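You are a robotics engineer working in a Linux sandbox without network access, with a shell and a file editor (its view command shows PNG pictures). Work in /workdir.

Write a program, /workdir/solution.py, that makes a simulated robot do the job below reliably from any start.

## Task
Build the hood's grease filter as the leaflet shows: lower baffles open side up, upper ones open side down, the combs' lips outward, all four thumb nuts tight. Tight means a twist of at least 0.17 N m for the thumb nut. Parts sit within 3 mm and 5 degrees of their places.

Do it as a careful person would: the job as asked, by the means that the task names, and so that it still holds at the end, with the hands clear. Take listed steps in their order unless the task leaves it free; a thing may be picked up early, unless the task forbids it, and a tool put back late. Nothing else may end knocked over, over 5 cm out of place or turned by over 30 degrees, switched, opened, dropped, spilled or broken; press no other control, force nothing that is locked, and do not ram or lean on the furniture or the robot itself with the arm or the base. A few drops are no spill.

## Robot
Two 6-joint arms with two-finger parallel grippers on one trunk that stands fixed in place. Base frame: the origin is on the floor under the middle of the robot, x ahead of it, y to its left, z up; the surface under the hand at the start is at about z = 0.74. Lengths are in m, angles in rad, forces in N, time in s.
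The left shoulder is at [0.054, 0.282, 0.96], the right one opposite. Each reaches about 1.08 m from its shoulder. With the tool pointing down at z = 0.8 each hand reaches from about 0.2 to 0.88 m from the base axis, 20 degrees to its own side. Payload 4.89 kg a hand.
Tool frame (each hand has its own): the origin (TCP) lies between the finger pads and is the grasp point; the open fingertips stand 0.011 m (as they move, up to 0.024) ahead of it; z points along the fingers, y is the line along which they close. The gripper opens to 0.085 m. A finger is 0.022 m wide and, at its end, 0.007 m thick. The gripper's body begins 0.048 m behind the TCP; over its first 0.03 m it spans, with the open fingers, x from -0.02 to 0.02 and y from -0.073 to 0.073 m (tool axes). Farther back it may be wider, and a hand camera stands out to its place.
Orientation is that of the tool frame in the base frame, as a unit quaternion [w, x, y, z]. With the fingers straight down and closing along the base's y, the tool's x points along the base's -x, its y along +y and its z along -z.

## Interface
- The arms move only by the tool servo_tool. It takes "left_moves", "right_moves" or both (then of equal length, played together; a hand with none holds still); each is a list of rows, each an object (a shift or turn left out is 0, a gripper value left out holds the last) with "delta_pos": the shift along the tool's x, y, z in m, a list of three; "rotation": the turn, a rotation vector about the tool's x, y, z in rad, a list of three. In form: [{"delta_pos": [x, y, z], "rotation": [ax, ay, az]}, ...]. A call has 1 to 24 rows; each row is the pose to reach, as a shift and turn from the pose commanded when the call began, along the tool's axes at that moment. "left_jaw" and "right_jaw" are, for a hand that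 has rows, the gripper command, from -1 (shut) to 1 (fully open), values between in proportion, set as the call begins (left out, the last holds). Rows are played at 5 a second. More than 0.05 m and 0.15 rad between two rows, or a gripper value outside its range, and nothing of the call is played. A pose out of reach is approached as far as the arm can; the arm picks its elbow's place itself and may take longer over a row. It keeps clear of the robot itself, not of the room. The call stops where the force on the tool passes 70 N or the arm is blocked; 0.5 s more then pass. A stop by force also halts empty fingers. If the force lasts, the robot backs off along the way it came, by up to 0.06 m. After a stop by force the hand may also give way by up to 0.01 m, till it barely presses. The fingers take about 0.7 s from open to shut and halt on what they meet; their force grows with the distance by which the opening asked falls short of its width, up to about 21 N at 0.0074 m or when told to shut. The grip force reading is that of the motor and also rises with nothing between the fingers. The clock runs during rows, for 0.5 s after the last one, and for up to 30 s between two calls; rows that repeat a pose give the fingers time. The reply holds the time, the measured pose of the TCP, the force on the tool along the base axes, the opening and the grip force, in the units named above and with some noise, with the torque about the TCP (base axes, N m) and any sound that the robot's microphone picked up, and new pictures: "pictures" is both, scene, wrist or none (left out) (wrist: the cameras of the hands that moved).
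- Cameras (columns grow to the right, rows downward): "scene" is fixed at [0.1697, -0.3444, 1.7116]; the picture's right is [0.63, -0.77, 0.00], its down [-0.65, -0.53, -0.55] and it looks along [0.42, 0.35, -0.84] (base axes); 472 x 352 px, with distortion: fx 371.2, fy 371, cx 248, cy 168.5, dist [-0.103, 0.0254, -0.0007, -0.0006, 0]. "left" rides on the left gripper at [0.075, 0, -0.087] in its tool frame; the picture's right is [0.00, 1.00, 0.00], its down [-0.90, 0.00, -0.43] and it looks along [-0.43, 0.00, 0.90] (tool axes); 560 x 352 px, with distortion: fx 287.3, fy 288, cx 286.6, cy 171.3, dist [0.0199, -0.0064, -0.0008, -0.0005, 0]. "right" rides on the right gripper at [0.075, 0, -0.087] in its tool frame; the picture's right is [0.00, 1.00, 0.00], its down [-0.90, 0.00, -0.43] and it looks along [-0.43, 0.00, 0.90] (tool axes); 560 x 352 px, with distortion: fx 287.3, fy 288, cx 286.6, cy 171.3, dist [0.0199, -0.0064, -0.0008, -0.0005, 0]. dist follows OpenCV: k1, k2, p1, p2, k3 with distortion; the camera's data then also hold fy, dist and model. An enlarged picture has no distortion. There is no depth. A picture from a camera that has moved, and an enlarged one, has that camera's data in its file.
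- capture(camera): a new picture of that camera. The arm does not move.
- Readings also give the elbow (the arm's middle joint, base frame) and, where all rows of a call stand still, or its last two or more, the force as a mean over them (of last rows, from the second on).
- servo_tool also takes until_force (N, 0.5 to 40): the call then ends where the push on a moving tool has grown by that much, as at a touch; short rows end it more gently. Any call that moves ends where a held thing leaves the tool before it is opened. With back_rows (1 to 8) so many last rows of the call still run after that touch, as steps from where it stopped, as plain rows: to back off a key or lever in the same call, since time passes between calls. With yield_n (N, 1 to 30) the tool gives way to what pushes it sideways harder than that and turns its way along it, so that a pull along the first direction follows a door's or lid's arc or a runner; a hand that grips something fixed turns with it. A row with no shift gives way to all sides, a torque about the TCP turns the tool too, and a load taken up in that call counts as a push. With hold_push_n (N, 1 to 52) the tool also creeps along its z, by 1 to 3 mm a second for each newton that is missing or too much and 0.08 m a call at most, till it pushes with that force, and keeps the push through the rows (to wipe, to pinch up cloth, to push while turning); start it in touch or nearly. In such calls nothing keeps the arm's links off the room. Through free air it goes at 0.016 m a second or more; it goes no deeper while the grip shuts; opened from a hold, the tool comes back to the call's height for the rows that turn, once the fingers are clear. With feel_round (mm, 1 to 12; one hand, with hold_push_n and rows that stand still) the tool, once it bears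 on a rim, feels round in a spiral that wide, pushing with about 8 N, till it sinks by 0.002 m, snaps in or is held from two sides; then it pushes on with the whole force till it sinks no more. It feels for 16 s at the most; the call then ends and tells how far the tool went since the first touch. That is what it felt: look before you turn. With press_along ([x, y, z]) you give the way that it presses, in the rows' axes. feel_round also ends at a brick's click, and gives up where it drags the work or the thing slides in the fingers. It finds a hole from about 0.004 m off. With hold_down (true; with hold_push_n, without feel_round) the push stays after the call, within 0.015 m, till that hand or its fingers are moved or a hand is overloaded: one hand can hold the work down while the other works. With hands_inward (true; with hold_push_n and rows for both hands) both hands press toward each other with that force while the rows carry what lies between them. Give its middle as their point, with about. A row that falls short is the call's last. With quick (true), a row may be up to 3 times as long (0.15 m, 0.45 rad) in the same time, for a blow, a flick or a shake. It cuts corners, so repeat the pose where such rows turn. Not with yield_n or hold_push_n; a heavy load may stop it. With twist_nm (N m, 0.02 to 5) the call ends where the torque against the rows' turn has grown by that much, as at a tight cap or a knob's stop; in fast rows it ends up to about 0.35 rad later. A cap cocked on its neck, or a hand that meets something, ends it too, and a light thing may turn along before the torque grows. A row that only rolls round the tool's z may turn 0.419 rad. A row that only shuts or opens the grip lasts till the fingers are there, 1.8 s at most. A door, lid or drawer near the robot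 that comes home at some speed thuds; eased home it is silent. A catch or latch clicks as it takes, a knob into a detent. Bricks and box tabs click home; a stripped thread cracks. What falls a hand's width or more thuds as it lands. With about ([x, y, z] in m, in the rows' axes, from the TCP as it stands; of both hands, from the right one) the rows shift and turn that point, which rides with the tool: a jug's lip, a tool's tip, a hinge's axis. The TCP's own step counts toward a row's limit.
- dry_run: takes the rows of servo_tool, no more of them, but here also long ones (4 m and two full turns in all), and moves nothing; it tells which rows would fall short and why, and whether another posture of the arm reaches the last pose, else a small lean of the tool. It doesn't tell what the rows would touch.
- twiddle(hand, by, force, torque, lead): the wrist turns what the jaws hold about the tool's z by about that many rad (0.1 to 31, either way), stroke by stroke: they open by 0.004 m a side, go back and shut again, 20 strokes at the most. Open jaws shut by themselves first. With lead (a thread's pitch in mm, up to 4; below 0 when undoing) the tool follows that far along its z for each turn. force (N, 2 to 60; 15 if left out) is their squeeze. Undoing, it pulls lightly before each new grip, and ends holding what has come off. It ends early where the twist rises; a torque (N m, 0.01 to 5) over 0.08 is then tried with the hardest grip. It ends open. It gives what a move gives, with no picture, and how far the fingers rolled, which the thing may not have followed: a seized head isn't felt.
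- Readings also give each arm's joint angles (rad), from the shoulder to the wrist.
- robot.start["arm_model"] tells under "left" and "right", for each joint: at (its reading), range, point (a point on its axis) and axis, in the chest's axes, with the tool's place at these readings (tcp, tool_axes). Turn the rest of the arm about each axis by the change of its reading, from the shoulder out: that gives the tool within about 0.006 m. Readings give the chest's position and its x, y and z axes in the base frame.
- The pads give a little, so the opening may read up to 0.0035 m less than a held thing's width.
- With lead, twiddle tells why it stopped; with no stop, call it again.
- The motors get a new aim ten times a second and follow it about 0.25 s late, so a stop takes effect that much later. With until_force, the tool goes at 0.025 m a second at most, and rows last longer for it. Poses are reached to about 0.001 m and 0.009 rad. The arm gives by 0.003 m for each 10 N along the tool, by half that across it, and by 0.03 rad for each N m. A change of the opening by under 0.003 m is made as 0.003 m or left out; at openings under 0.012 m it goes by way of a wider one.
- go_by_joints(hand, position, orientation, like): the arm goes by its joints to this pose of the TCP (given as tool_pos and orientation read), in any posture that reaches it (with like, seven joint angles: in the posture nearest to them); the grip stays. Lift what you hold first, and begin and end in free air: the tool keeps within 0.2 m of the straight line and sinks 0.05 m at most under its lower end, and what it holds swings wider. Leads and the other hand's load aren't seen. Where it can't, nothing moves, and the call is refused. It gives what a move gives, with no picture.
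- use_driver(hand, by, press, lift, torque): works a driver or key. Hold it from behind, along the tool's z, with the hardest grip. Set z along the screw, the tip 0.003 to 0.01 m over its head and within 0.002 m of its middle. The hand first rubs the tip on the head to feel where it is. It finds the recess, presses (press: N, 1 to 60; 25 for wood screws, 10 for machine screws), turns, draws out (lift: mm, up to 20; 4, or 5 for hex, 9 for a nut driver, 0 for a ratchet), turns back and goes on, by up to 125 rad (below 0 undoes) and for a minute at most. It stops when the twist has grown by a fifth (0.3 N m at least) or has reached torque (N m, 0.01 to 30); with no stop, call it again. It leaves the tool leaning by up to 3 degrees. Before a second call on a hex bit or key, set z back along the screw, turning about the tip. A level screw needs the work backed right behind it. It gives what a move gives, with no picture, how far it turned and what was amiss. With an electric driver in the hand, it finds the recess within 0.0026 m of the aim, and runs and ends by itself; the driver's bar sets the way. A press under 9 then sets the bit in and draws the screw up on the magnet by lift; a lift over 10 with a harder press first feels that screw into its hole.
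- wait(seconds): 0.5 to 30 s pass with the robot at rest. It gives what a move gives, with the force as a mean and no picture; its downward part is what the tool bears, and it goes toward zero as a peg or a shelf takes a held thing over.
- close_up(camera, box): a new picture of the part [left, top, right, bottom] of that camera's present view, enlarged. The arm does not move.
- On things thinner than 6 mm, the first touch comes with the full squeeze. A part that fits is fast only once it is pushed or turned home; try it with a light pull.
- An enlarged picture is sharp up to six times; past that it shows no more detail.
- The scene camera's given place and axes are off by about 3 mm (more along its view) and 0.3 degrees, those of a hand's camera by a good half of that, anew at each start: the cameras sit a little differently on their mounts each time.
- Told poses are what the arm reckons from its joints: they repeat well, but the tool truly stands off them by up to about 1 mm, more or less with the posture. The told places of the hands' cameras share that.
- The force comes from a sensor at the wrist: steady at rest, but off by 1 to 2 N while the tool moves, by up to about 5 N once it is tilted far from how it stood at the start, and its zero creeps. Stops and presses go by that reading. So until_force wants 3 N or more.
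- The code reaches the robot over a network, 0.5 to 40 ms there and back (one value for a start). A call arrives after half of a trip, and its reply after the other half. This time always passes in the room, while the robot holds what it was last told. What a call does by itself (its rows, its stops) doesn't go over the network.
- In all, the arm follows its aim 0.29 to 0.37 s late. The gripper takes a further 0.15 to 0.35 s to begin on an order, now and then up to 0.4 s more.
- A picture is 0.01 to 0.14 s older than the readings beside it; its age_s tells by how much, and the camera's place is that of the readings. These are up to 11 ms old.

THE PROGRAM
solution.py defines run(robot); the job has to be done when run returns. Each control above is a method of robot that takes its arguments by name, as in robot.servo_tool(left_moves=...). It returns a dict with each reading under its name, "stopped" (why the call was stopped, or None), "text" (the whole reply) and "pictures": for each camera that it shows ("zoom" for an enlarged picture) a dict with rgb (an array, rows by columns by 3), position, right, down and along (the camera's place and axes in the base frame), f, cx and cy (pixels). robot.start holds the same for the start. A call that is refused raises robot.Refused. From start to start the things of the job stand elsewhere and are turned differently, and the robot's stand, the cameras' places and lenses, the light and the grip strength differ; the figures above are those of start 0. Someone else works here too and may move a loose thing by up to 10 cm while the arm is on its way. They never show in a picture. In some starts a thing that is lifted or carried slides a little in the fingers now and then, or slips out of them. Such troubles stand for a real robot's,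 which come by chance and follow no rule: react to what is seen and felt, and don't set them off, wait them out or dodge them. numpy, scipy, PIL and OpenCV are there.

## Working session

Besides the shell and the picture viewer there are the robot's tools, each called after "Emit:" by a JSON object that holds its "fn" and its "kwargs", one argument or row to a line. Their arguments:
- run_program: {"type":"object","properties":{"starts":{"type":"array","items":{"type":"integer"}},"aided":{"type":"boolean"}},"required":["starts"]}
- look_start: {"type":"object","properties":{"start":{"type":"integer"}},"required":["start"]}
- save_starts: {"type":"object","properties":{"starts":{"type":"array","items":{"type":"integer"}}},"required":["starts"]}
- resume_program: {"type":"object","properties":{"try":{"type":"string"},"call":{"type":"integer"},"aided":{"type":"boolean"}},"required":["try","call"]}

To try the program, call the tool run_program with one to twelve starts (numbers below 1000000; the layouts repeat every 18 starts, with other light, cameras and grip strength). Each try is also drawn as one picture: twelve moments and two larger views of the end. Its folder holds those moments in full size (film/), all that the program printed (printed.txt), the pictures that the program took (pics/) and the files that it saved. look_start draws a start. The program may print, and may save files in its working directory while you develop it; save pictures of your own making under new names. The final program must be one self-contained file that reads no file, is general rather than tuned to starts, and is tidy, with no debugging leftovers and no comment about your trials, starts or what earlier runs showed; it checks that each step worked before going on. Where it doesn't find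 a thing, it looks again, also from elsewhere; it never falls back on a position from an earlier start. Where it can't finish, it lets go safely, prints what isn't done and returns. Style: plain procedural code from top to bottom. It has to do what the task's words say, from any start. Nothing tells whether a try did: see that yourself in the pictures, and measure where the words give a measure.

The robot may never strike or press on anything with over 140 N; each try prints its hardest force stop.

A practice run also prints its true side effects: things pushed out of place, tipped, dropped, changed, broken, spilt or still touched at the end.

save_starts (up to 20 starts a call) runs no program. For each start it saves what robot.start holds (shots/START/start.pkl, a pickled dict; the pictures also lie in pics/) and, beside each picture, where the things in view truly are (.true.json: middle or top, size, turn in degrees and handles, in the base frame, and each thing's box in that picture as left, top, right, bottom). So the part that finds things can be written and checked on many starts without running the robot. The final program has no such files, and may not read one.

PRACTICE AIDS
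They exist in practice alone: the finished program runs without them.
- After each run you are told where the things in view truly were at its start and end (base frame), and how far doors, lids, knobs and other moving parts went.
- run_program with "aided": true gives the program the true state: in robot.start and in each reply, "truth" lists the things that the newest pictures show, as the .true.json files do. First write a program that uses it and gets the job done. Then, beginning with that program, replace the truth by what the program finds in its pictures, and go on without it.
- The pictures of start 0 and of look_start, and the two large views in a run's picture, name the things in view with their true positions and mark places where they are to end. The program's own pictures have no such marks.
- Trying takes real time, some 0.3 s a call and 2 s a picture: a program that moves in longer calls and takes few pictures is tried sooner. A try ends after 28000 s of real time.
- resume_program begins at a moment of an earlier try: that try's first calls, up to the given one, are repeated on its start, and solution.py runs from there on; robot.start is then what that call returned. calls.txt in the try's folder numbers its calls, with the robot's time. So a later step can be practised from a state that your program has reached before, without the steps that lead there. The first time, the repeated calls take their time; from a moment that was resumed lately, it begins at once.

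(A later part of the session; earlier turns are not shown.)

View /workdir/runs/013_start3/film.png

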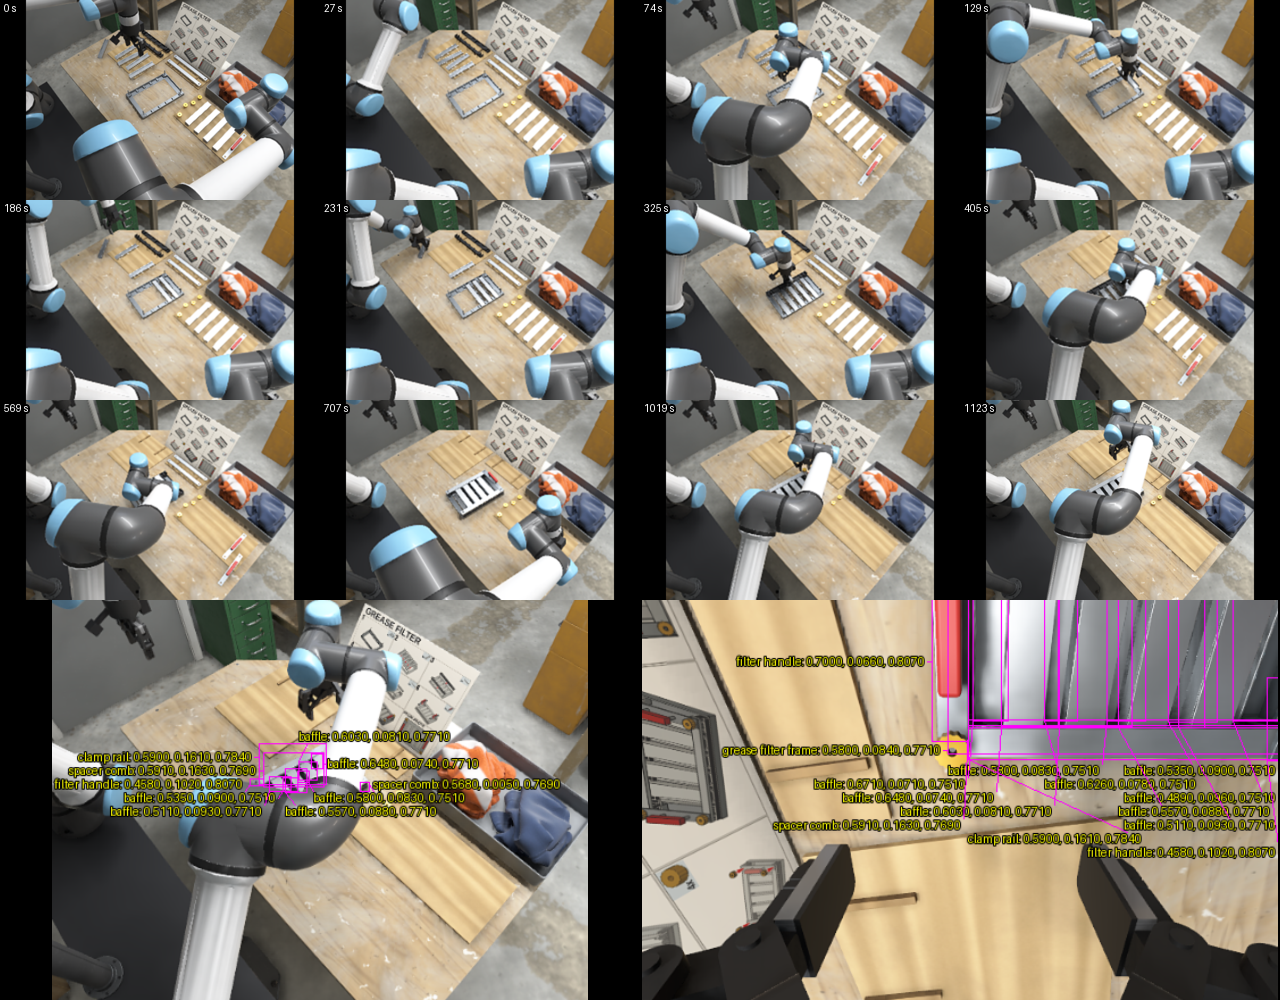

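```bash
cd /workdir; ls; cat mk.sh; wc -l src/*.py; cat src/a_shapes.py src/b_vision.py
```

```text
dev.py
devlib.py
dims.py
dims2.py
ex1.py
ex2.py
ex3.py
ex4.py
ex5.py
ex6.py
ex7.py
frame0.pkl
lay.py
lib.py
meas.py
mk.sh
mont.py
o1.txt
o2.txt
pics
pm.py
res.py
resume_state.txt
runs
shots
solution.py
src
start0
t_baf.py
t_col.py
t_find.py
t_fit.py
t_plan.py
t_show.py
t_spot.py
t_tab.py
vis0.py
#!/bin/sh
cd /workdir; cat src/*.py $@ > solution.py; python3 -c "import ast;ast.parse(open('solution.py').read())" && wc -l solution.py
  154 src/a_shapes.py
  158 src/b_vision.py
  173 src/c_fit.py
  132 src/d_move.py
  131 src/e_find.py
  246 src/f_job.py
  994 total
"""Build the grease filter: lower baffles, combs, upper baffles, rails, handles, thumb nuts.

Parts are spotted by colour in the hand cameras and then located by fitting their edges.
Poses are 4x4 matrices. A part's x runs along its length and its z up from its underside.
Shapes are written in mm; everything else is in m, rad and N.
"""
import cv2
import numpy as np
from numpy.linalg import inv, norm
from scipy.spatial import ConvexHull
from scipy.spatial.transform import Rotation

TABLE = 0.74
HANDS = ("left", "right")


class Trouble(Exception):
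    """A step did not work; the text says what was seen or felt."""


# ---------------------------------------------------------------- poses

def rigid(rotation, position):
    pose = np.eye(4)
    pose[:3, :3], pose[:3, 3] = rotation, position
    return pose


def shift(x=0.0, y=0.0, z=0.0, roll=0.0, pitch=0.0, yaw=0.0):
    return rigid(Rotation.from_euler("xyz", [roll, pitch, yaw]).as_matrix(), [x, y, z])


def apply(pose, points):
    return np.asarray(points) @ pose[:3, :3].T + pose[:3, 3]


def as_vector(pose):
    return np.r_[pose[:3, 3], Rotation.from_matrix(pose[:3, :3]).as_rotvec()]


def as_pose(vector):
    return rigid(Rotation.from_rotvec(vector[3:]).as_matrix(), vector[:3])


def heading(pose):
    return np.arctan2(pose[1, 0], pose[0, 0])


def level(pose):
    return shift(*pose[:3, 3], yaw=heading(pose))


# The tool pointing down, with its camera on the -x side. Poses of a hand are given without it.
DOWN = shift(pitch=np.pi)
HALF_TURN = shift(yaw=np.pi)


def tip_depth(opening):
    """How far the fingertips stand ahead of the TCP; the fingers swing on parallel links."""
    return np.sqrt(0.0575 ** 2 - (opening / 2 - 0.0055) ** 2) - 0.033


# ---------------------------------------------------------------- shapes

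def prism(outline, low, high, axis):
    return np.array([np.insert(np.array(outline, float), axis, end, axis=1) for end in (low, high)]) / 1000


def box(x0, x1, y0, y1, z0, z1):
    return prism([(x0, y0), (x1, y0), (x1, y1), (x0, y1)], z0, z1, 2)


def tooth(x, y0, y1, foot, top):
    return prism([(x - 7, foot), (x + 7, foot), (x + 7, top - 4.5), (x + 4.3, top), (x - 4.3, top),
                  (x - 7, top - 4.5)], y0, y1, 1)


def mirrored(solids, axis):
    return solids + [solid * np.where(np.arange(3) == axis, -1, 1) for solid in solids]


def column(x, y, radius, low, high):
    turn = np.arange(6) * np.pi / 3
    return prism(np.c_[x + radius * np.cos(turn), y + radius * np.sin(turn)], low, high, 2)


def faces_of(solids):
    """Each convex solid as eight planes; a point is inside where it lies behind all of them."""
    faces = np.tile([0.0, 0.0, 0.0, -1.0], (len(solids), 8, 1))
    for planes, solid in zip(faces, solids):
        found = np.unique(ConvexHull(solid.reshape(-1, 3)).equations.round(6), axis=0)
        planes[:len(found)] = found
    return faces


def heights_over(faces, points):
    return points @ faces[..., :3].transpose(0, 2, 1) + faces[:, None, :, 3]


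def shape_of(solids, rings=(), posts=()):
    """Points along the edges of the solids, round level rings, and up the outlines of round posts."""
    points, ways = [np.zeros((0, 3))], [np.zeros((0, 3))]
    for low, high in solids:
        for i in range(len(low)):
            for a, b in ((low[i], low[i - 1]), (high[i], high[i - 1]), (low[i], high[i])):
                length = norm(b - a)
                count = int(length / (0.0019 if length < 0.04 else 0.005))
                points.append(a + np.outer((np.arange(count) + 0.5) / max(count, 1), b - a))
                ways.append(np.tile((b - a) / length, (count, 1)))
    points, ways = np.vstack(points), np.vstack(ways)
    faces = faces_of(list(solids) + [column(*post) for post in posts])
    across = np.cross(ways, [0.31, 0.53, 0.79])
    across /= norm(across, axis=1)[:, None]
    buried = np.zeros(len(points), int)
    for turn in np.arange(16) * np.pi / 8:
        near = points + 0.0002 * (np.cos(turn) * across + np.sin(turn) * np.cross(ways, across))
        buried += (heights_over(faces, near) < 0).all(2).any(0)
    true_edge = (buried != 8) & (buried != 16)
    rows = [np.c_[points, ways, np.zeros(len(points))][true_edge]]
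    for x, y, radius, z in rings:
        turn = np.linspace(0, 2 * np.pi, 24 if radius < 6 else 45, endpoint=False)
        rows.append([((x + radius * np.cos(t)) / 1000, (y + radius * np.sin(t)) / 1000, z / 1000,
                      -np.sin(t), np.cos(t), 0, 0) for t in turn])
    for x, y, radius, low, high in posts:
        rows.append([(x / 1000, y / 1000, z / 1000, 0, 0, 1, side * radius / 1000)
                     for z in np.arange(low + 1, high, 2) for side in (-1, 1)])
    rows = np.vstack(rows)
    return {"points": rows[:, :3], "ways": rows[:, 3:6], "bulge": rows[:, 6], "faces": faces}


STUDS = [(122, 78), (-122, -78), (122, -78), (-122, 78)]
FRAME_SIDE = ([box(-136, 136, 66.3, 89, 0, 2.5),
               prism([(89, 0), (92.5, 0), (92.5, 17.8), (90.7, 17.8), (89, 12.5)], -136, 136, 0)]
              + [tooth(x, 72, 89, 2.5, 11) for x in range(-115, 116, 46)]
              + mirrored([box(116, 133, 68, 89, 2.5, 18.5)], 0))
FRAME_END = [box(110, 133, -66.3, 66.3, 0, 2.5), box(133, 136, -89, 89, 0, 17)]
BAFFLE_WALLS = mirrored([box(-88, 88, 13.5, 15, 0, 16)], 1)
SHAPES = {
    "frame": shape_of(mirrored(FRAME_SIDE, 1) + mirrored(FRAME_END, 0),
                      [(x, y, 2.05, 61) for x, y in STUDS], [(x, y, 3, 18.5, 59) for x, y in STUDS]),
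    "lower baffle": shape_of([box(-88, 88, -13.5, 13.5, 0, 1.5)] + BAFFLE_WALLS),
    "upper baffle": shape_of([box(-88, 88, -13.5, 13.5, 14.5, 16)] + BAFFLE_WALLS),
    "comb": shape_of([box(-133, 133, -11, 11, 0, 4),
                      prism([(11, 0), (14.6, 0), (14.6, 14.8), (12.8, 14.8), (11, 9)], -133, 133, 0)]
                     + [tooth(x, -11, 11, 4, 12.2) for x in range(-92, 93, 46)]
                     + mirrored([box(107.3, 115, -11, 11, 4, 20), box(129.2, 133, -11, 11, 4, 20)], 0),
                     [(x, 0, 4, 4) for x in (-122, 122)]),
    "rail": shape_of([box(-134, 134, -11, 11, 0, 8)], [(x, 0, 4, 8) for x in (-122, 122)]),
    "handle": shape_of([box(-89, 89, -11, 11, 0, 3.8),
                        prism([(-7, 26), (7, 26), (7, 36.2), (5.2, 38), (-5.2, 38), (-7, 36.2)], -39.5, 39.5, 0)],
                       [(x, 0, 4, 3.8) for x in (-78, 78)], [(x, 0, 4, 3.8, 26) for x in (-28, 28)]),
    "nut": shape_of([], [(0, 0, 3.3, 16), (0, 0, 12.1, 16), (0, 0, 12.1, 5), (0, 0, 7, 0), (0, 0, 3.3, 0)],
                    [(0, 0, 12.3, 5, 16), (0, 0, 7, 0, 5)]),
}


# ---------------------------------------------------------------- pictures

def gripper_faces(opening):
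    """A generous hull of the gripper in the tool's frame, for what it hides from its camera."""
    w, tip = opening * 500, tip_depth(opening) * 1000
    finger = [box(-13, 13, w - 0.5, w + 10, tip - 30, tip + 1.5), box(-15, 15, w - 1, w + 20, tip - 45, tip - 16),
              box(-21, 21, w - 1, w + 36, -50, tip - 35)]
    return faces_of(mirrored(finger, 1) + [box(-22, 22, -75, 75, -80, -46)])


def view_of(picture, mount, hand_pose, opening):
    axes = Rotation.from_matrix(np.c_[picture["right"], picture["down"], picture["along"]]).as_matrix()
    told = rigid(axes, picture["position"])
    rgb = picture["rgb"].astype(np.float32)
    tone = cv2.GaussianBlur(np.sqrt(rgb * 255), (0, 0), 0.7)
    grain = float(np.median(norm(np.diff(tone, axis=1), axis=2)))
    return {"told": told, "camera": told @ mount, "rgb": rgb, "dist": picture.get("dist"),
            "focal": np.array([picture["f"], picture.get("fy", picture["f"])]),
            "centre": np.array([picture["cx"], picture["cy"]]),
            "tone": tone, "faint": max(2.5, 2.2 * grain),
            "hand": hand_pose, "gripper": gripper_faces(opening), "holds": []}


def pixels(view, points):
    """Where points, given in the camera's frame, lie in the picture."""
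    depth = np.maximum(points[..., 2], 0.001)
    x, y = points[..., 0] / depth, points[..., 1] / depth
    if view["dist"] is not None:
        k1, k2, p1, p2 = view["dist"][:4]
        r = np.minimum(x * x + y * y, 2.5)
        gain = 1 + k1 * r + k2 * r * r
        x, y = (x * gain + 2 * p1 * x * y + p2 * (r + 2 * x * x), y * gain + p1 * (r + 2 * y * y) + 2 * p2 * x * y)
    return np.stack([x, y], -1) * view["focal"] + view["centre"]


def sample(image, where, method=cv2.INTER_LINEAR):
    where = where.astype(np.float32)
    return cv2.remap(image, where[..., 0], where[..., 1], method, borderMode=cv2.BORDER_REPLICATE)


def hidden(faces, pose, points, eye, margin):
    """Which points the solids at this pose, grown by the margin, hide from the eye."""
    back = inv(pose)
    near = heights_over(faces, apply(back, points)) - margin
    far = heights_over(faces, apply(back, eye[None])) - margin
    with np.errstate(divide="ignore", invalid="ignore"):
        crossing = near / (near - far)
    enter = np.where((near > 0) & (far <= 0), crossing, 0).max(2)
    leave = np.where((near <= 0) & (far > 0), crossing, 1).min(2)
    return ((enter < leave) & ~((near > 0) & (far > 0)).any(2)).any(0)


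def in_sight(view, points):
    uv = pixels(view, apply(inv(view["camera"]), points))
    inside = ((uv > 4) & (uv < np.array(view["rgb"].shape[1::-1]) - 5)).all(1)
    inside[inside] = ~hidden(view["gripper"], view["hand"] @ DOWN, points[inside], view["camera"][:3, 3], 0)
    return inside


# ---------------------------------------------------------------- spotting by colour

GRID = 0.002
# For each kind: its colour, the height at which that shows, and the half length and width of the patch.
PATCHES = {
    "frame": ("metal", 0.010, 0.136, 0.0925),
    "lower baffle": ("metal", 0.016, 0.088, 0.015),
    "upper baffle": ("metal", 0.020, 0.088, 0.015),
    "comb": ("black", 0.027, 0.133, 0.013),
    "rail": ("metal", 0.023, 0.134, 0.011),
    "handle": ("red", 0.041, 0.040, 0.008),
    "nut": ("brass", 0.021, 0.012, 0.012),
}


def ramp(value, zero, one):
    return np.clip((value - zero) / (one - zero), 0, 1)


def colour_map(view, colour):
    """How much each pixel has this colour, judged against the wood of the bench in the same picture."""
    red, green, blue = np.moveaxis(np.log(cv2.GaussianBlur(view["rgb"], (0, 0), 0.8) + 12), 2, 0)
    lit = green >= np.median(green) - 0.3
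    wood = lit & (red - blue >= np.percentile((red - blue)[lit], 35))
    redder, yellower, lighter = (tint - np.percentile(tint[wood], 35) for tint in (red - green, green - blue, green))
    grey = ramp(redder + yellower, -0.08, -0.18)
    if colour == "metal":
        return np.maximum(grey * ramp(lighter, -0.8, -0.45), ramp(lighter, 0.15, 0.3) * ramp(yellower, 0.1, 0.02))
    if colour == "black":
        return ramp(redder + yellower, 0.1, -0.1) * ramp(lighter, -0.25, -0.5)
    if colour == "red":
        return ramp(redder, 0.25, 0.5) * ramp(yellower, 0.2, 0.05)
    return ramp(yellower + 1.2 * np.maximum(lighter, 0), 0.25, 0.45) * ramp(redder, 0.45, 0.3)


def plan_view(views, colour, height, middle, size):
    """The colour's map as seen from straight above, and how well each cell of it is seen."""
    steps = (np.arange(size) - (size - 1) / 2) * GRID
    cells = np.stack(np.broadcast_arrays(middle[0] + steps[None], middle[1] + steps[:, None], TABLE + height), -1)
    total, weights = np.zeros((2, size, size), np.float32)
    for view in views:
        coarse = cells[1::3, 1::3]
        seen = in_sight(view, coarse.reshape(-1, 3)).reshape(coarse.shape[:2]).astype(np.float32)
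        seen = cv2.resize(cv2.erode(seen, np.ones((3, 3))), (size, size))
        ray = cells - view["camera"][:3, 3]
        weight = seen * (ray[..., 2] / norm(ray, axis=2)) ** 12
        total += weight * sample(colour_map(view, colour), pixels(view, apply(inv(view["camera"]), cells)))
        weights += weight
    return np.where(weights > 1e-6, total / (weights + 1e-9), 0.4).astype(np.float32), cells


def patch_mean(image, x, y, half_x, half_y):
    """At each cell, the image's mean over a rectangle whose middle lies at (x, y) from that cell."""
    mean = cv2.blur(image, (2 * round(half_x / GRID) + 1, 2 * round(half_y / GRID) + 1))
    return np.roll(mean, (-round(y / GRID), -round(x / GRID)), (0, 1))


def patch_score(image, kind):
    _, _, length, width = PATCHES[kind]
    if kind == "frame":
        bands = [patch_mean(image, 0, s * (width - 0.012), length, 0.010) for s in (-1, 1)]
        bands += [patch_mean(image, s * (length - 0.012), 0, 0.010, width) for s in (-1, 1)]
    else:
        bands = [patch_mean(image, s * length * 2 / 3, 0, length / 3 - 0.001, width - 0.002) for s in (-1, 0, 1)]
    sides = [patch_mean(image, 0, s * (width + 0.005), length, 0.003) for s in (-1, 1)]
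    ends = [patch_mean(image, s * (length + 0.007), 0, 0.005, width) for s in (-1, 1)]
    return (np.min(bands, 0) + np.mean(bands, 0)) / 2 - 0.4 * sum(sides) - 0.3 * sum(ends)


def covers(kind, pose, points, margin):
    """Which points lie over or under the thing, or within the margin of it."""
    half = np.abs(SHAPES[kind]["points"][:, :2]).max(0)
    return (np.abs(apply(inv(level(pose)), points)[..., :2]) < half + margin).all(-1)


def spot(views, kind, middle, radius, count, taken=()):
    """Up to count rough poses of this kind near the middle, best first; the taken places are passed over."""
    colour, height, length, width = PATCHES[kind]
    size = 6 * int((radius + length + 0.03) / GRID / 3)
    image, cells = plan_view(views, colour, height, middle, size)
    best, best_turn = np.full((size, size), -1.0, np.float32), np.zeros((size, size))
    for degrees in range(0, 1 if kind == "nut" else 180, 3):
        turn = cv2.getRotationMatrix2D(((size - 1) / 2, (size - 1) / 2), degrees, 1)
        score = patch_score(cv2.warpAffine(image, turn, (size, size)), kind).astype(np.float32)
        score = cv2.warpAffine(score, turn, (size, size), flags=cv2.INTER_LINEAR | cv2.WARP_INVERSE_MAP)
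        best_turn[score > best] = np.radians(degrees)
        best = np.maximum(best, score)
    best[norm(cells[..., :2] - middle[:2], axis=2) > radius] = -1
    for other, pose in taken:
        best[covers(other, pose, cells, 0.005)] = -1
    found = []
    while len(found) < count and best.max() > 0.25:
        cell = np.unravel_index(best.argmax(), best.shape)
        pose = shift(*cells[cell], yaw=best_turn[cell])
        found.append((float(best[cell]), pose))
        best[covers(kind, pose, cells, 0.01)] = -1
    return found
```

```bash
cd /workdir; cat src/c_fit.py src/d_move.py
```

```text
# ---------------------------------------------------------------- fitting edges

DIRECTIONS = 12


def edge_distances(view):
    """For each direction of an edge's normal, every pixel's distance from the nearest such edge."""
    if "distances" not in view:
        dx, dy = (cv2.Sobel(view["tone"], cv2.CV_32F, *order) / 8 for order in ((1, 0), (0, 1)))
        xx, xy, yy = (dx * dx).sum(2), (dx * dy).sum(2), (dy * dy).sum(2)
        angle = np.arctan2(2 * xy, xx - yy) / 2
        strength = np.sqrt((xx + yy + np.hypot(xx - yy, 2 * xy)) / 2)
        slopes = [(16 * strength * part(angle)).astype(np.int16) for part in (np.cos, np.sin)]
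        edges = cv2.Canny(*slopes, 16 * view["faint"], 24 * view["faint"], L2gradient=True) > 0
        view["distances"] = np.array([
            cv2.distanceTransform((~edges | (np.cos(2 * (angle - normal)) < 0.83)).astype(np.uint8), cv2.DIST_L2, 3)
            for normal in np.arange(DIRECTIONS) * np.pi / DIRECTIONS]).astype(np.float16)
    return view["distances"]


def outline(view, kind, pose, others):
    """The points of a shape that show in the view, in its own frame, and the edges' normals in the picture."""
    shape, eye = SHAPES[kind], view["camera"][:3, 3]
    own_eye = apply(inv(pose), eye)
    aside = np.cross(shape["ways"], own_eye - shape["points"])
    points = shape["points"] + shape["bulge"][:, None] * aside / norm(aside, axis=1)[:, None]
    seen = np.flatnonzero(in_sight(view, apply(pose, points)))
    seen = seen[~hidden(shape["faces"], np.eye(4), points[seen], own_eye, -0.0001)]
    for other, other_pose in [*others, *view["holds"]]:
        seen = seen[~hidden(SHAPES[other]["faces"], other_pose, apply(pose, points[seen]), eye, 0.001)]
    points, ways = points[seen], shape["ways"][seen]
    inward = inv(view["camera"]) @ pose
    along = pixels(view, apply(inward, points + 0.0001 * ways)) - pixels(view, apply(inward, points))
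    length = norm(along, axis=1)
    broadside = length * norm(apply(inward, points), axis=1) > 0.00003 * view["focal"][0]
    return points[broadside], (along[:, ::-1] * (-1, 1) / (length[:, None] + 1e-9))[broadside]


def edge_offsets(view, where, normals, reach):
    """How far along its normal the picture's edge lies from each point, and how clear that edge is."""
    steps = np.arange(-reach - 1.5, reach + 1.51, 0.5)
    lines = where[:, None] + steps[:, None] * normals[:, None]
    along = (normals[:, ::-1] * (-1, 1))[:, None]
    profile = sum(sample(view["tone"], lines + side * along, cv2.INTER_CUBIC) for side in (-1, 0, 1)) / 3
    slope = norm(profile[:, 2:] - profile[:, :-2], axis=2)
    before, here, after = slope[:, :-2], slope[:, 1:-1], slope[:, 2:]
    peaks = (here > before) & (here >= after) & (here > view["faint"])
    merit = peaks * np.sqrt(np.minimum(here, 40)) * np.exp(-0.5 * (steps[2:-2] / (0.6 * reach)) ** 2)
    best = np.arange(len(where)), merit.argmax(1)
    offsets = steps[2:-2][best[1]] + 0.25 * (before - after)[best] / ((before - 2 * here + after)[best] - 1e-6)
    return np.where(peaks[best], offsets, reach), peaks[best] * np.minimum(here[best] / (4 * view["faint"]), 1)


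def refine(views, kind, pose, guess, spread, others=(), mount_spread=None):
    """Pull the shape onto the edges near it; the guess and its spread hold what the edges leave open.

    Returns the pose, the share of its edges that the pictures bear out, and a correction of the camera's mount.
    """
    spread = np.r_[spread, [] if mount_spread is None else mount_spread]
    state = np.r_[as_vector(inv(guess) @ pose), np.zeros(len(spread) - 6)]

    def poses_of(state):
        return guess @ as_pose(state[:6]), as_pose(state[6:]) if len(state) > 6 else np.eye(4)

    def project(view, points, state):
        pose, mount = poses_of(state)
        return pixels(view, apply(inv(view["camera"] @ mount) @ pose, points))

    support = 0.0
    for reach in ((6, 5, 4, 3) if len(state) > 6 else ()) + (3, 2, 2, 1.5):
        if reach >= 3:
            outlines = [(view, *outline(view, kind, poses_of(state)[0], others)) for view in views]
            outlines = [entry for entry in outlines if len(entry[1]) > 10]
        if not outlines:
            return pose, 0.0, np.eye(4)
        slopes, offsets, weights = [], [], []
        for view, points, normals in outlines:
            where = project(view, points, state)
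            offset, clear = edge_offsets(view, where, normals, reach)
            slopes.append(np.transpose([((project(view, points, state + step) - where) * normals).sum(1) / 1e-5
                                        for step in np.eye(len(state)) * 1e-5]) * spread)
            offsets.append(offset)
            weights.append(clear)
        slopes, offsets, weights = np.vstack(slopes), np.concatenate(offsets), np.concatenate(weights)
        change = np.zeros(len(state))
        for _ in range(4):
            trust = weights / (1 + ((offsets - slopes @ change) / (0.3 * reach)) ** 2)
            change = np.linalg.solve(slopes.T * trust @ slopes + np.eye(len(state)),
                                     slopes.T @ (trust * offsets) - state / spread)
        state = state + change * spread
        support = float(np.mean(np.sqrt(weights) * np.exp(-0.5 * ((offsets - slopes @ change) / 0.7) ** 2)))
    pose, mount = poses_of(state)
    return pose, support, mount


def locate(views, kind, guess, spread, others=()):
    """Search round the guess for the pose whose edges lie best on the pictures'; returns it and its support."""
    random = np.random.default_rng(0)
    spread = np.array(spread)
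    outlines = [(view, *outline(view, kind, guess, others)) for view in views]
    outlines = [entry for entry in outlines if len(entry[1]) > 10]
    if not outlines:
        return guess, 0.0
    thinning = 1 + sum(len(points) for _, points, _ in outlines) // 350
    tries = random.normal(size=(1200, 6)) * np.linspace(0, 1.2, 1200)[:, None]
    for width in (4, 3, 2.4, 1.9, 1.5, 1.2, 1.0):
        steps = tries * spread
        turns = Rotation.from_rotvec(steps[:, 3:]).as_matrix()
        matches = []
        for view, points, normals in outlines:
            points, normals = points[::thinning], normals[::thinning]
            moved = points @ turns.transpose(0, 2, 1) + steps[:, None, :3]
            u, v = np.moveaxis(np.rint(pixels(view, apply(inv(view["camera"]) @ guess, moved))).astype(int), 2, 0)
            way = np.rint(np.arctan2(normals[:, 1], normals[:, 0]) * DIRECTIONS / np.pi).astype(int) % DIRECTIONS
            distances = edge_distances(view)
            found = distances[way, v.clip(0, distances.shape[1] - 1), u.clip(0, distances.shape[2] - 1)]
            matches.append(1 / (1 + (found.astype(np.float32) / width) ** 2))
        merit = np.hstack(matches).mean(1) - 0.002 * (tries ** 2).sum(1)
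        best = tries[np.argsort(-merit)[:40]]
        a, b, c = best[random.integers(40, size=(3, 400))]
        tries = np.vstack([best, a + 0.3 * (b - c) + random.normal(size=(400, 6)) * 0.02 * width ** 2])
    return refine(views, kind, guess @ as_pose(best[0] * spread), guess, spread, others)[:2]


# How far a guess may be off: along x, y and z, then about them.
LYING = (0.004, 0.004, 0.005, 0.04, 0.04, 0.03)
SLID = (0.004, 0.004, 0.0003, 0.0005, 0.0005, 0.015)
GRIPPED = (0.004, 0.0005, 0.002, 0.008, 0.04, 0.004)
SEATED = (0.001, 0.001, 0.001, 0.01, 0.01, 0.01)
NUT_MIDDLE = shift(z=0.0105)


def streaks(view, pose):
    """The clearest lengthwise edge within a baffle's outline: its back has none, its inside has."""
    x, y = np.meshgrid(np.linspace(-0.08, 0.08, 40), np.linspace(-0.0115, 0.0115, 13))
    points = apply(pose, np.dstack([x, y, np.full_like(x, 0.016)]))
    tone = sample(view["tone"], pixels(view, apply(inv(view["camera"]), points)))
    return np.median(norm(np.diff(tone, axis=0), axis=2) * in_sight(view, points[6]), axis=1).max()


def edge_length(view, kind, pose, others):
    """How much of the shape's edges shows, counting those that fall on each other once."""
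    points, normals = outline(view, kind, pose, others)
    where = pixels(view, apply(inv(view["camera"]) @ pose, points))
    apart = where[:, None] - where
    return (1 / ((np.abs((apart * normals).sum(2)) < 1) & (norm(apart, axis=2) < 9)).sum(0)).sum()


def best_of(views, kind, guesses, spread=LYING, others=()):
    """Of the fits from several guesses, the one that explains most."""
    fits = [locate(views, kind, guess, spread, others) for guess in guesses]
    return max(fits, key=lambda fit: (fit[1] - 0.4) * (
        sum(edge_length(view, kind, fit[0], others) for view in views) if fit[1] > 0.4 else 1))


def examine(views, kind, guess):
    """Fit a loose part in each way that it may lie. Returns its kind, pose and support."""
    if kind == "nut":
        middle = shift(*(guess @ NUT_MIDDLE)[:3, 3])
        leans = [(0, 0), (np.pi, 0)] + [(tilt, turn * np.pi / 4) for tilt in (0.76, np.pi / 2) for turn in range(8)]
        guesses = [middle @ shift(pitch=tilt, yaw=yaw) @ inv(NUT_MIDDLE) for tilt, yaw in leans]
        return kind, *best_of(views, kind, guesses, (0.003, 0.003, 0.003, 0.06, 0.06, 0.001))
    guesses = [guess, level(guess)]
    if kind == "comb":
        guesses += [pose @ shift(y=0.0036) @ HALF_TURN for pose in guesses]
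    if "baffle" in kind:
        middle = level(guess @ shift(z=0.008))
        guesses = [middle @ shift(roll=roll) @ shift(z=-0.008) for roll in (0, -0.4, 0.4)]
        pose, _ = locate(views, "upper baffle", guesses[0], LYING)
        kind = "lower baffle" if max(streaks(view, pose) for view in views) > 8 else "upper baffle"
    return kind, *best_of(views, kind, guesses)


# ---------------------------------------------------------------- moving

WIDE = 0.085
REACH = 0.89
WRIST_TURN = 2.2


def noted(job, reply):
    job["now"].update(reply)
    return reply


def hand_pose(job, hand):
    w, x, y, z = job["now"][hand + "_orientation"]
    return rigid(Rotation.from_quat([x, y, z, w]).as_matrix(), job["now"][hand + "_tool_pos"]) @ DOWN


def opening(job, hand):
    return job["now"][hand + "_grip_width"]


def raised(pose, by):
    return shift(z=by) @ pose


def stretch(job, hand, pose):
    """How far the pose lies from the arm's upright axis."""
    return norm(pose[:2, 3] - job["bases"][hand])


def drawn_in(job, hand, pose, limit):
    """The pose, moved toward the arm's base as far as it lies beyond the limit."""
    distance = stretch(job, hand, pose)
    return shift(*(job["bases"][hand] - pose[:2, 3]) * max(0, 1 - limit / distance)) @ pose


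def play(job, hand, poses, gap=None, **options):
    """One call through these poses of the hand; returns why it stopped, if it did."""
    back = inv(hand_pose(job, hand) @ DOWN)
    steps = [as_vector(back @ pose @ DOWN).tolist() for pose in poses]
    options[hand + "_moves"] = [{"delta_pos": step[:3], "rotation": step[3:]} for step in steps]
    if gap is not None:
        options[hand + "_jaw"] = float(np.clip(2 * gap / WIDE - 1, -1, 1))
    return noted(job, job["robot"].servo_tool(**options))["stopped"]


def line(start, end, step):
    """Poses from start to end. The wrist never turns through the backward heading, where its joint ends."""
    lean = inv(level(start)) @ start
    lean_change = as_vector(inv(lean) @ inv(level(end)) @ end)
    way, turn = end[:3, 3] - start[:3, 3], heading(end) - heading(start)
    count = max(1, int(np.ceil(max(norm(way) / step, (abs(turn) + norm(lean_change)) / 0.14))))
    return [shift(*(start[:3, 3] + part * way), yaw=heading(start) + part * turn) @ lean @ as_pose(part * lean_change)
            for part in np.arange(1, count + 1) / count]


def glide(job, hand, goals, step, gap=None, **options):
    """Move through the goals on straight lines and come to rest; returns why it stopped, if it did."""
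    poses = [hand_pose(job, hand)]
    for goal in goals:
        poses += line(poses[-1], goal, step)
    for first in range(1, len(poses), 23):
        rows = poses[first:first + 23]
        stopped = play(job, hand, rows + rows[-1:], gap, **options)
        if stopped:
            return stopped
    return None


def move(job, hand, *goals, step=0.04, gap=None):
    stopped = glide(job, hand, goals, step, gap)
    if stopped:
        raise Trouble(f"the {hand} arm {stopped}")


def lower(job, hand, goal, force=5, step=0.003):
    """Go to the goal or to a touch before it; returns how far above the goal the hand ended."""
    glide(job, hand, [goal], step, until_force=force)
    return hand_pose(job, hand)[2, 3] - goal[2, 3]


def set_jaw(job, hand, gap):
    play(job, hand, [hand_pose(job, hand)] * 4, gap)


def settle_at(job, hand, goal):
    """Work off the arm's small stopping error."""
    for _ in range(4):
        error = as_vector(inv(hand_pose(job, hand)) @ goal)
        if norm(error[:2]) < 0.0003 and abs(error[2]) < 0.0007 and norm(error[3:]) < 0.003:
            break
        move(job, hand, goal)


def route(job, hand, goal):
    """Straight up till the fingers and what they hold clear the filter, across, and straight down to the goal."""
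    start = hand_pose(job, hand)
    height = TABLE + 0.14
    if hand in job["held"]:
        kind, held = job["held"][hand]
        tallest = 0.085 if any(other == "handle" for other, _ in job["placed"]) else 0.061
        height = TABLE + tallest + 0.02 - apply(held, SHAPES[kind]["points"])[:, 2].min()
    if norm(goal[:2, 3] - start[:2, 3]) < 0.02 and abs(heading(goal) - heading(start)) < 0.1:
        return [goal] if goal[2, 3] > start[2, 3] - 0.005 else [raised(goal, start[2, 3] - goal[2, 3]), goal]
    return [raised(start, max(0, height - start[2, 3])), raised(goal, max(0, height - goal[2, 3])), goal]


def park(job, hand):
    home = shift(0.42, 0.52 if hand == "left" else -0.52, TABLE + 0.34)
    if norm(hand_pose(job, hand) - home) > 0.03:
        move(job, hand, *route(job, hand, home))


def travel(job, hand, goal, gap=None):
    park(job, HANDS[hand == "left"])
    move(job, hand, *route(job, hand, goal), gap=gap)


def take_view(job, hand, area=None):
    robot = job["robot"]
    reply = robot.close_up(camera=hand, box=area) if area else robot.capture(camera=hand)
    picture = reply["pictures"]["zoom" if area else hand]
    return view_of(picture, job["mount"][hand], hand_pose(job, hand), opening(job, hand))


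def view_from(job, hand, point, height, yaw=0.0, lean=0.0, area=None):
    """A picture from this height over the point, which then shows a little above the picture's middle."""
    camera = shift(*point, yaw=yaw) @ shift(-height * np.tan(0.24 - lean), 0, height, pitch=lean)
    travel(job, hand, drawn_in(job, hand, camera @ shift(0.075, 0, -0.087), REACH - 0.03), WIDE)
    return take_view(job, hand, area)
```

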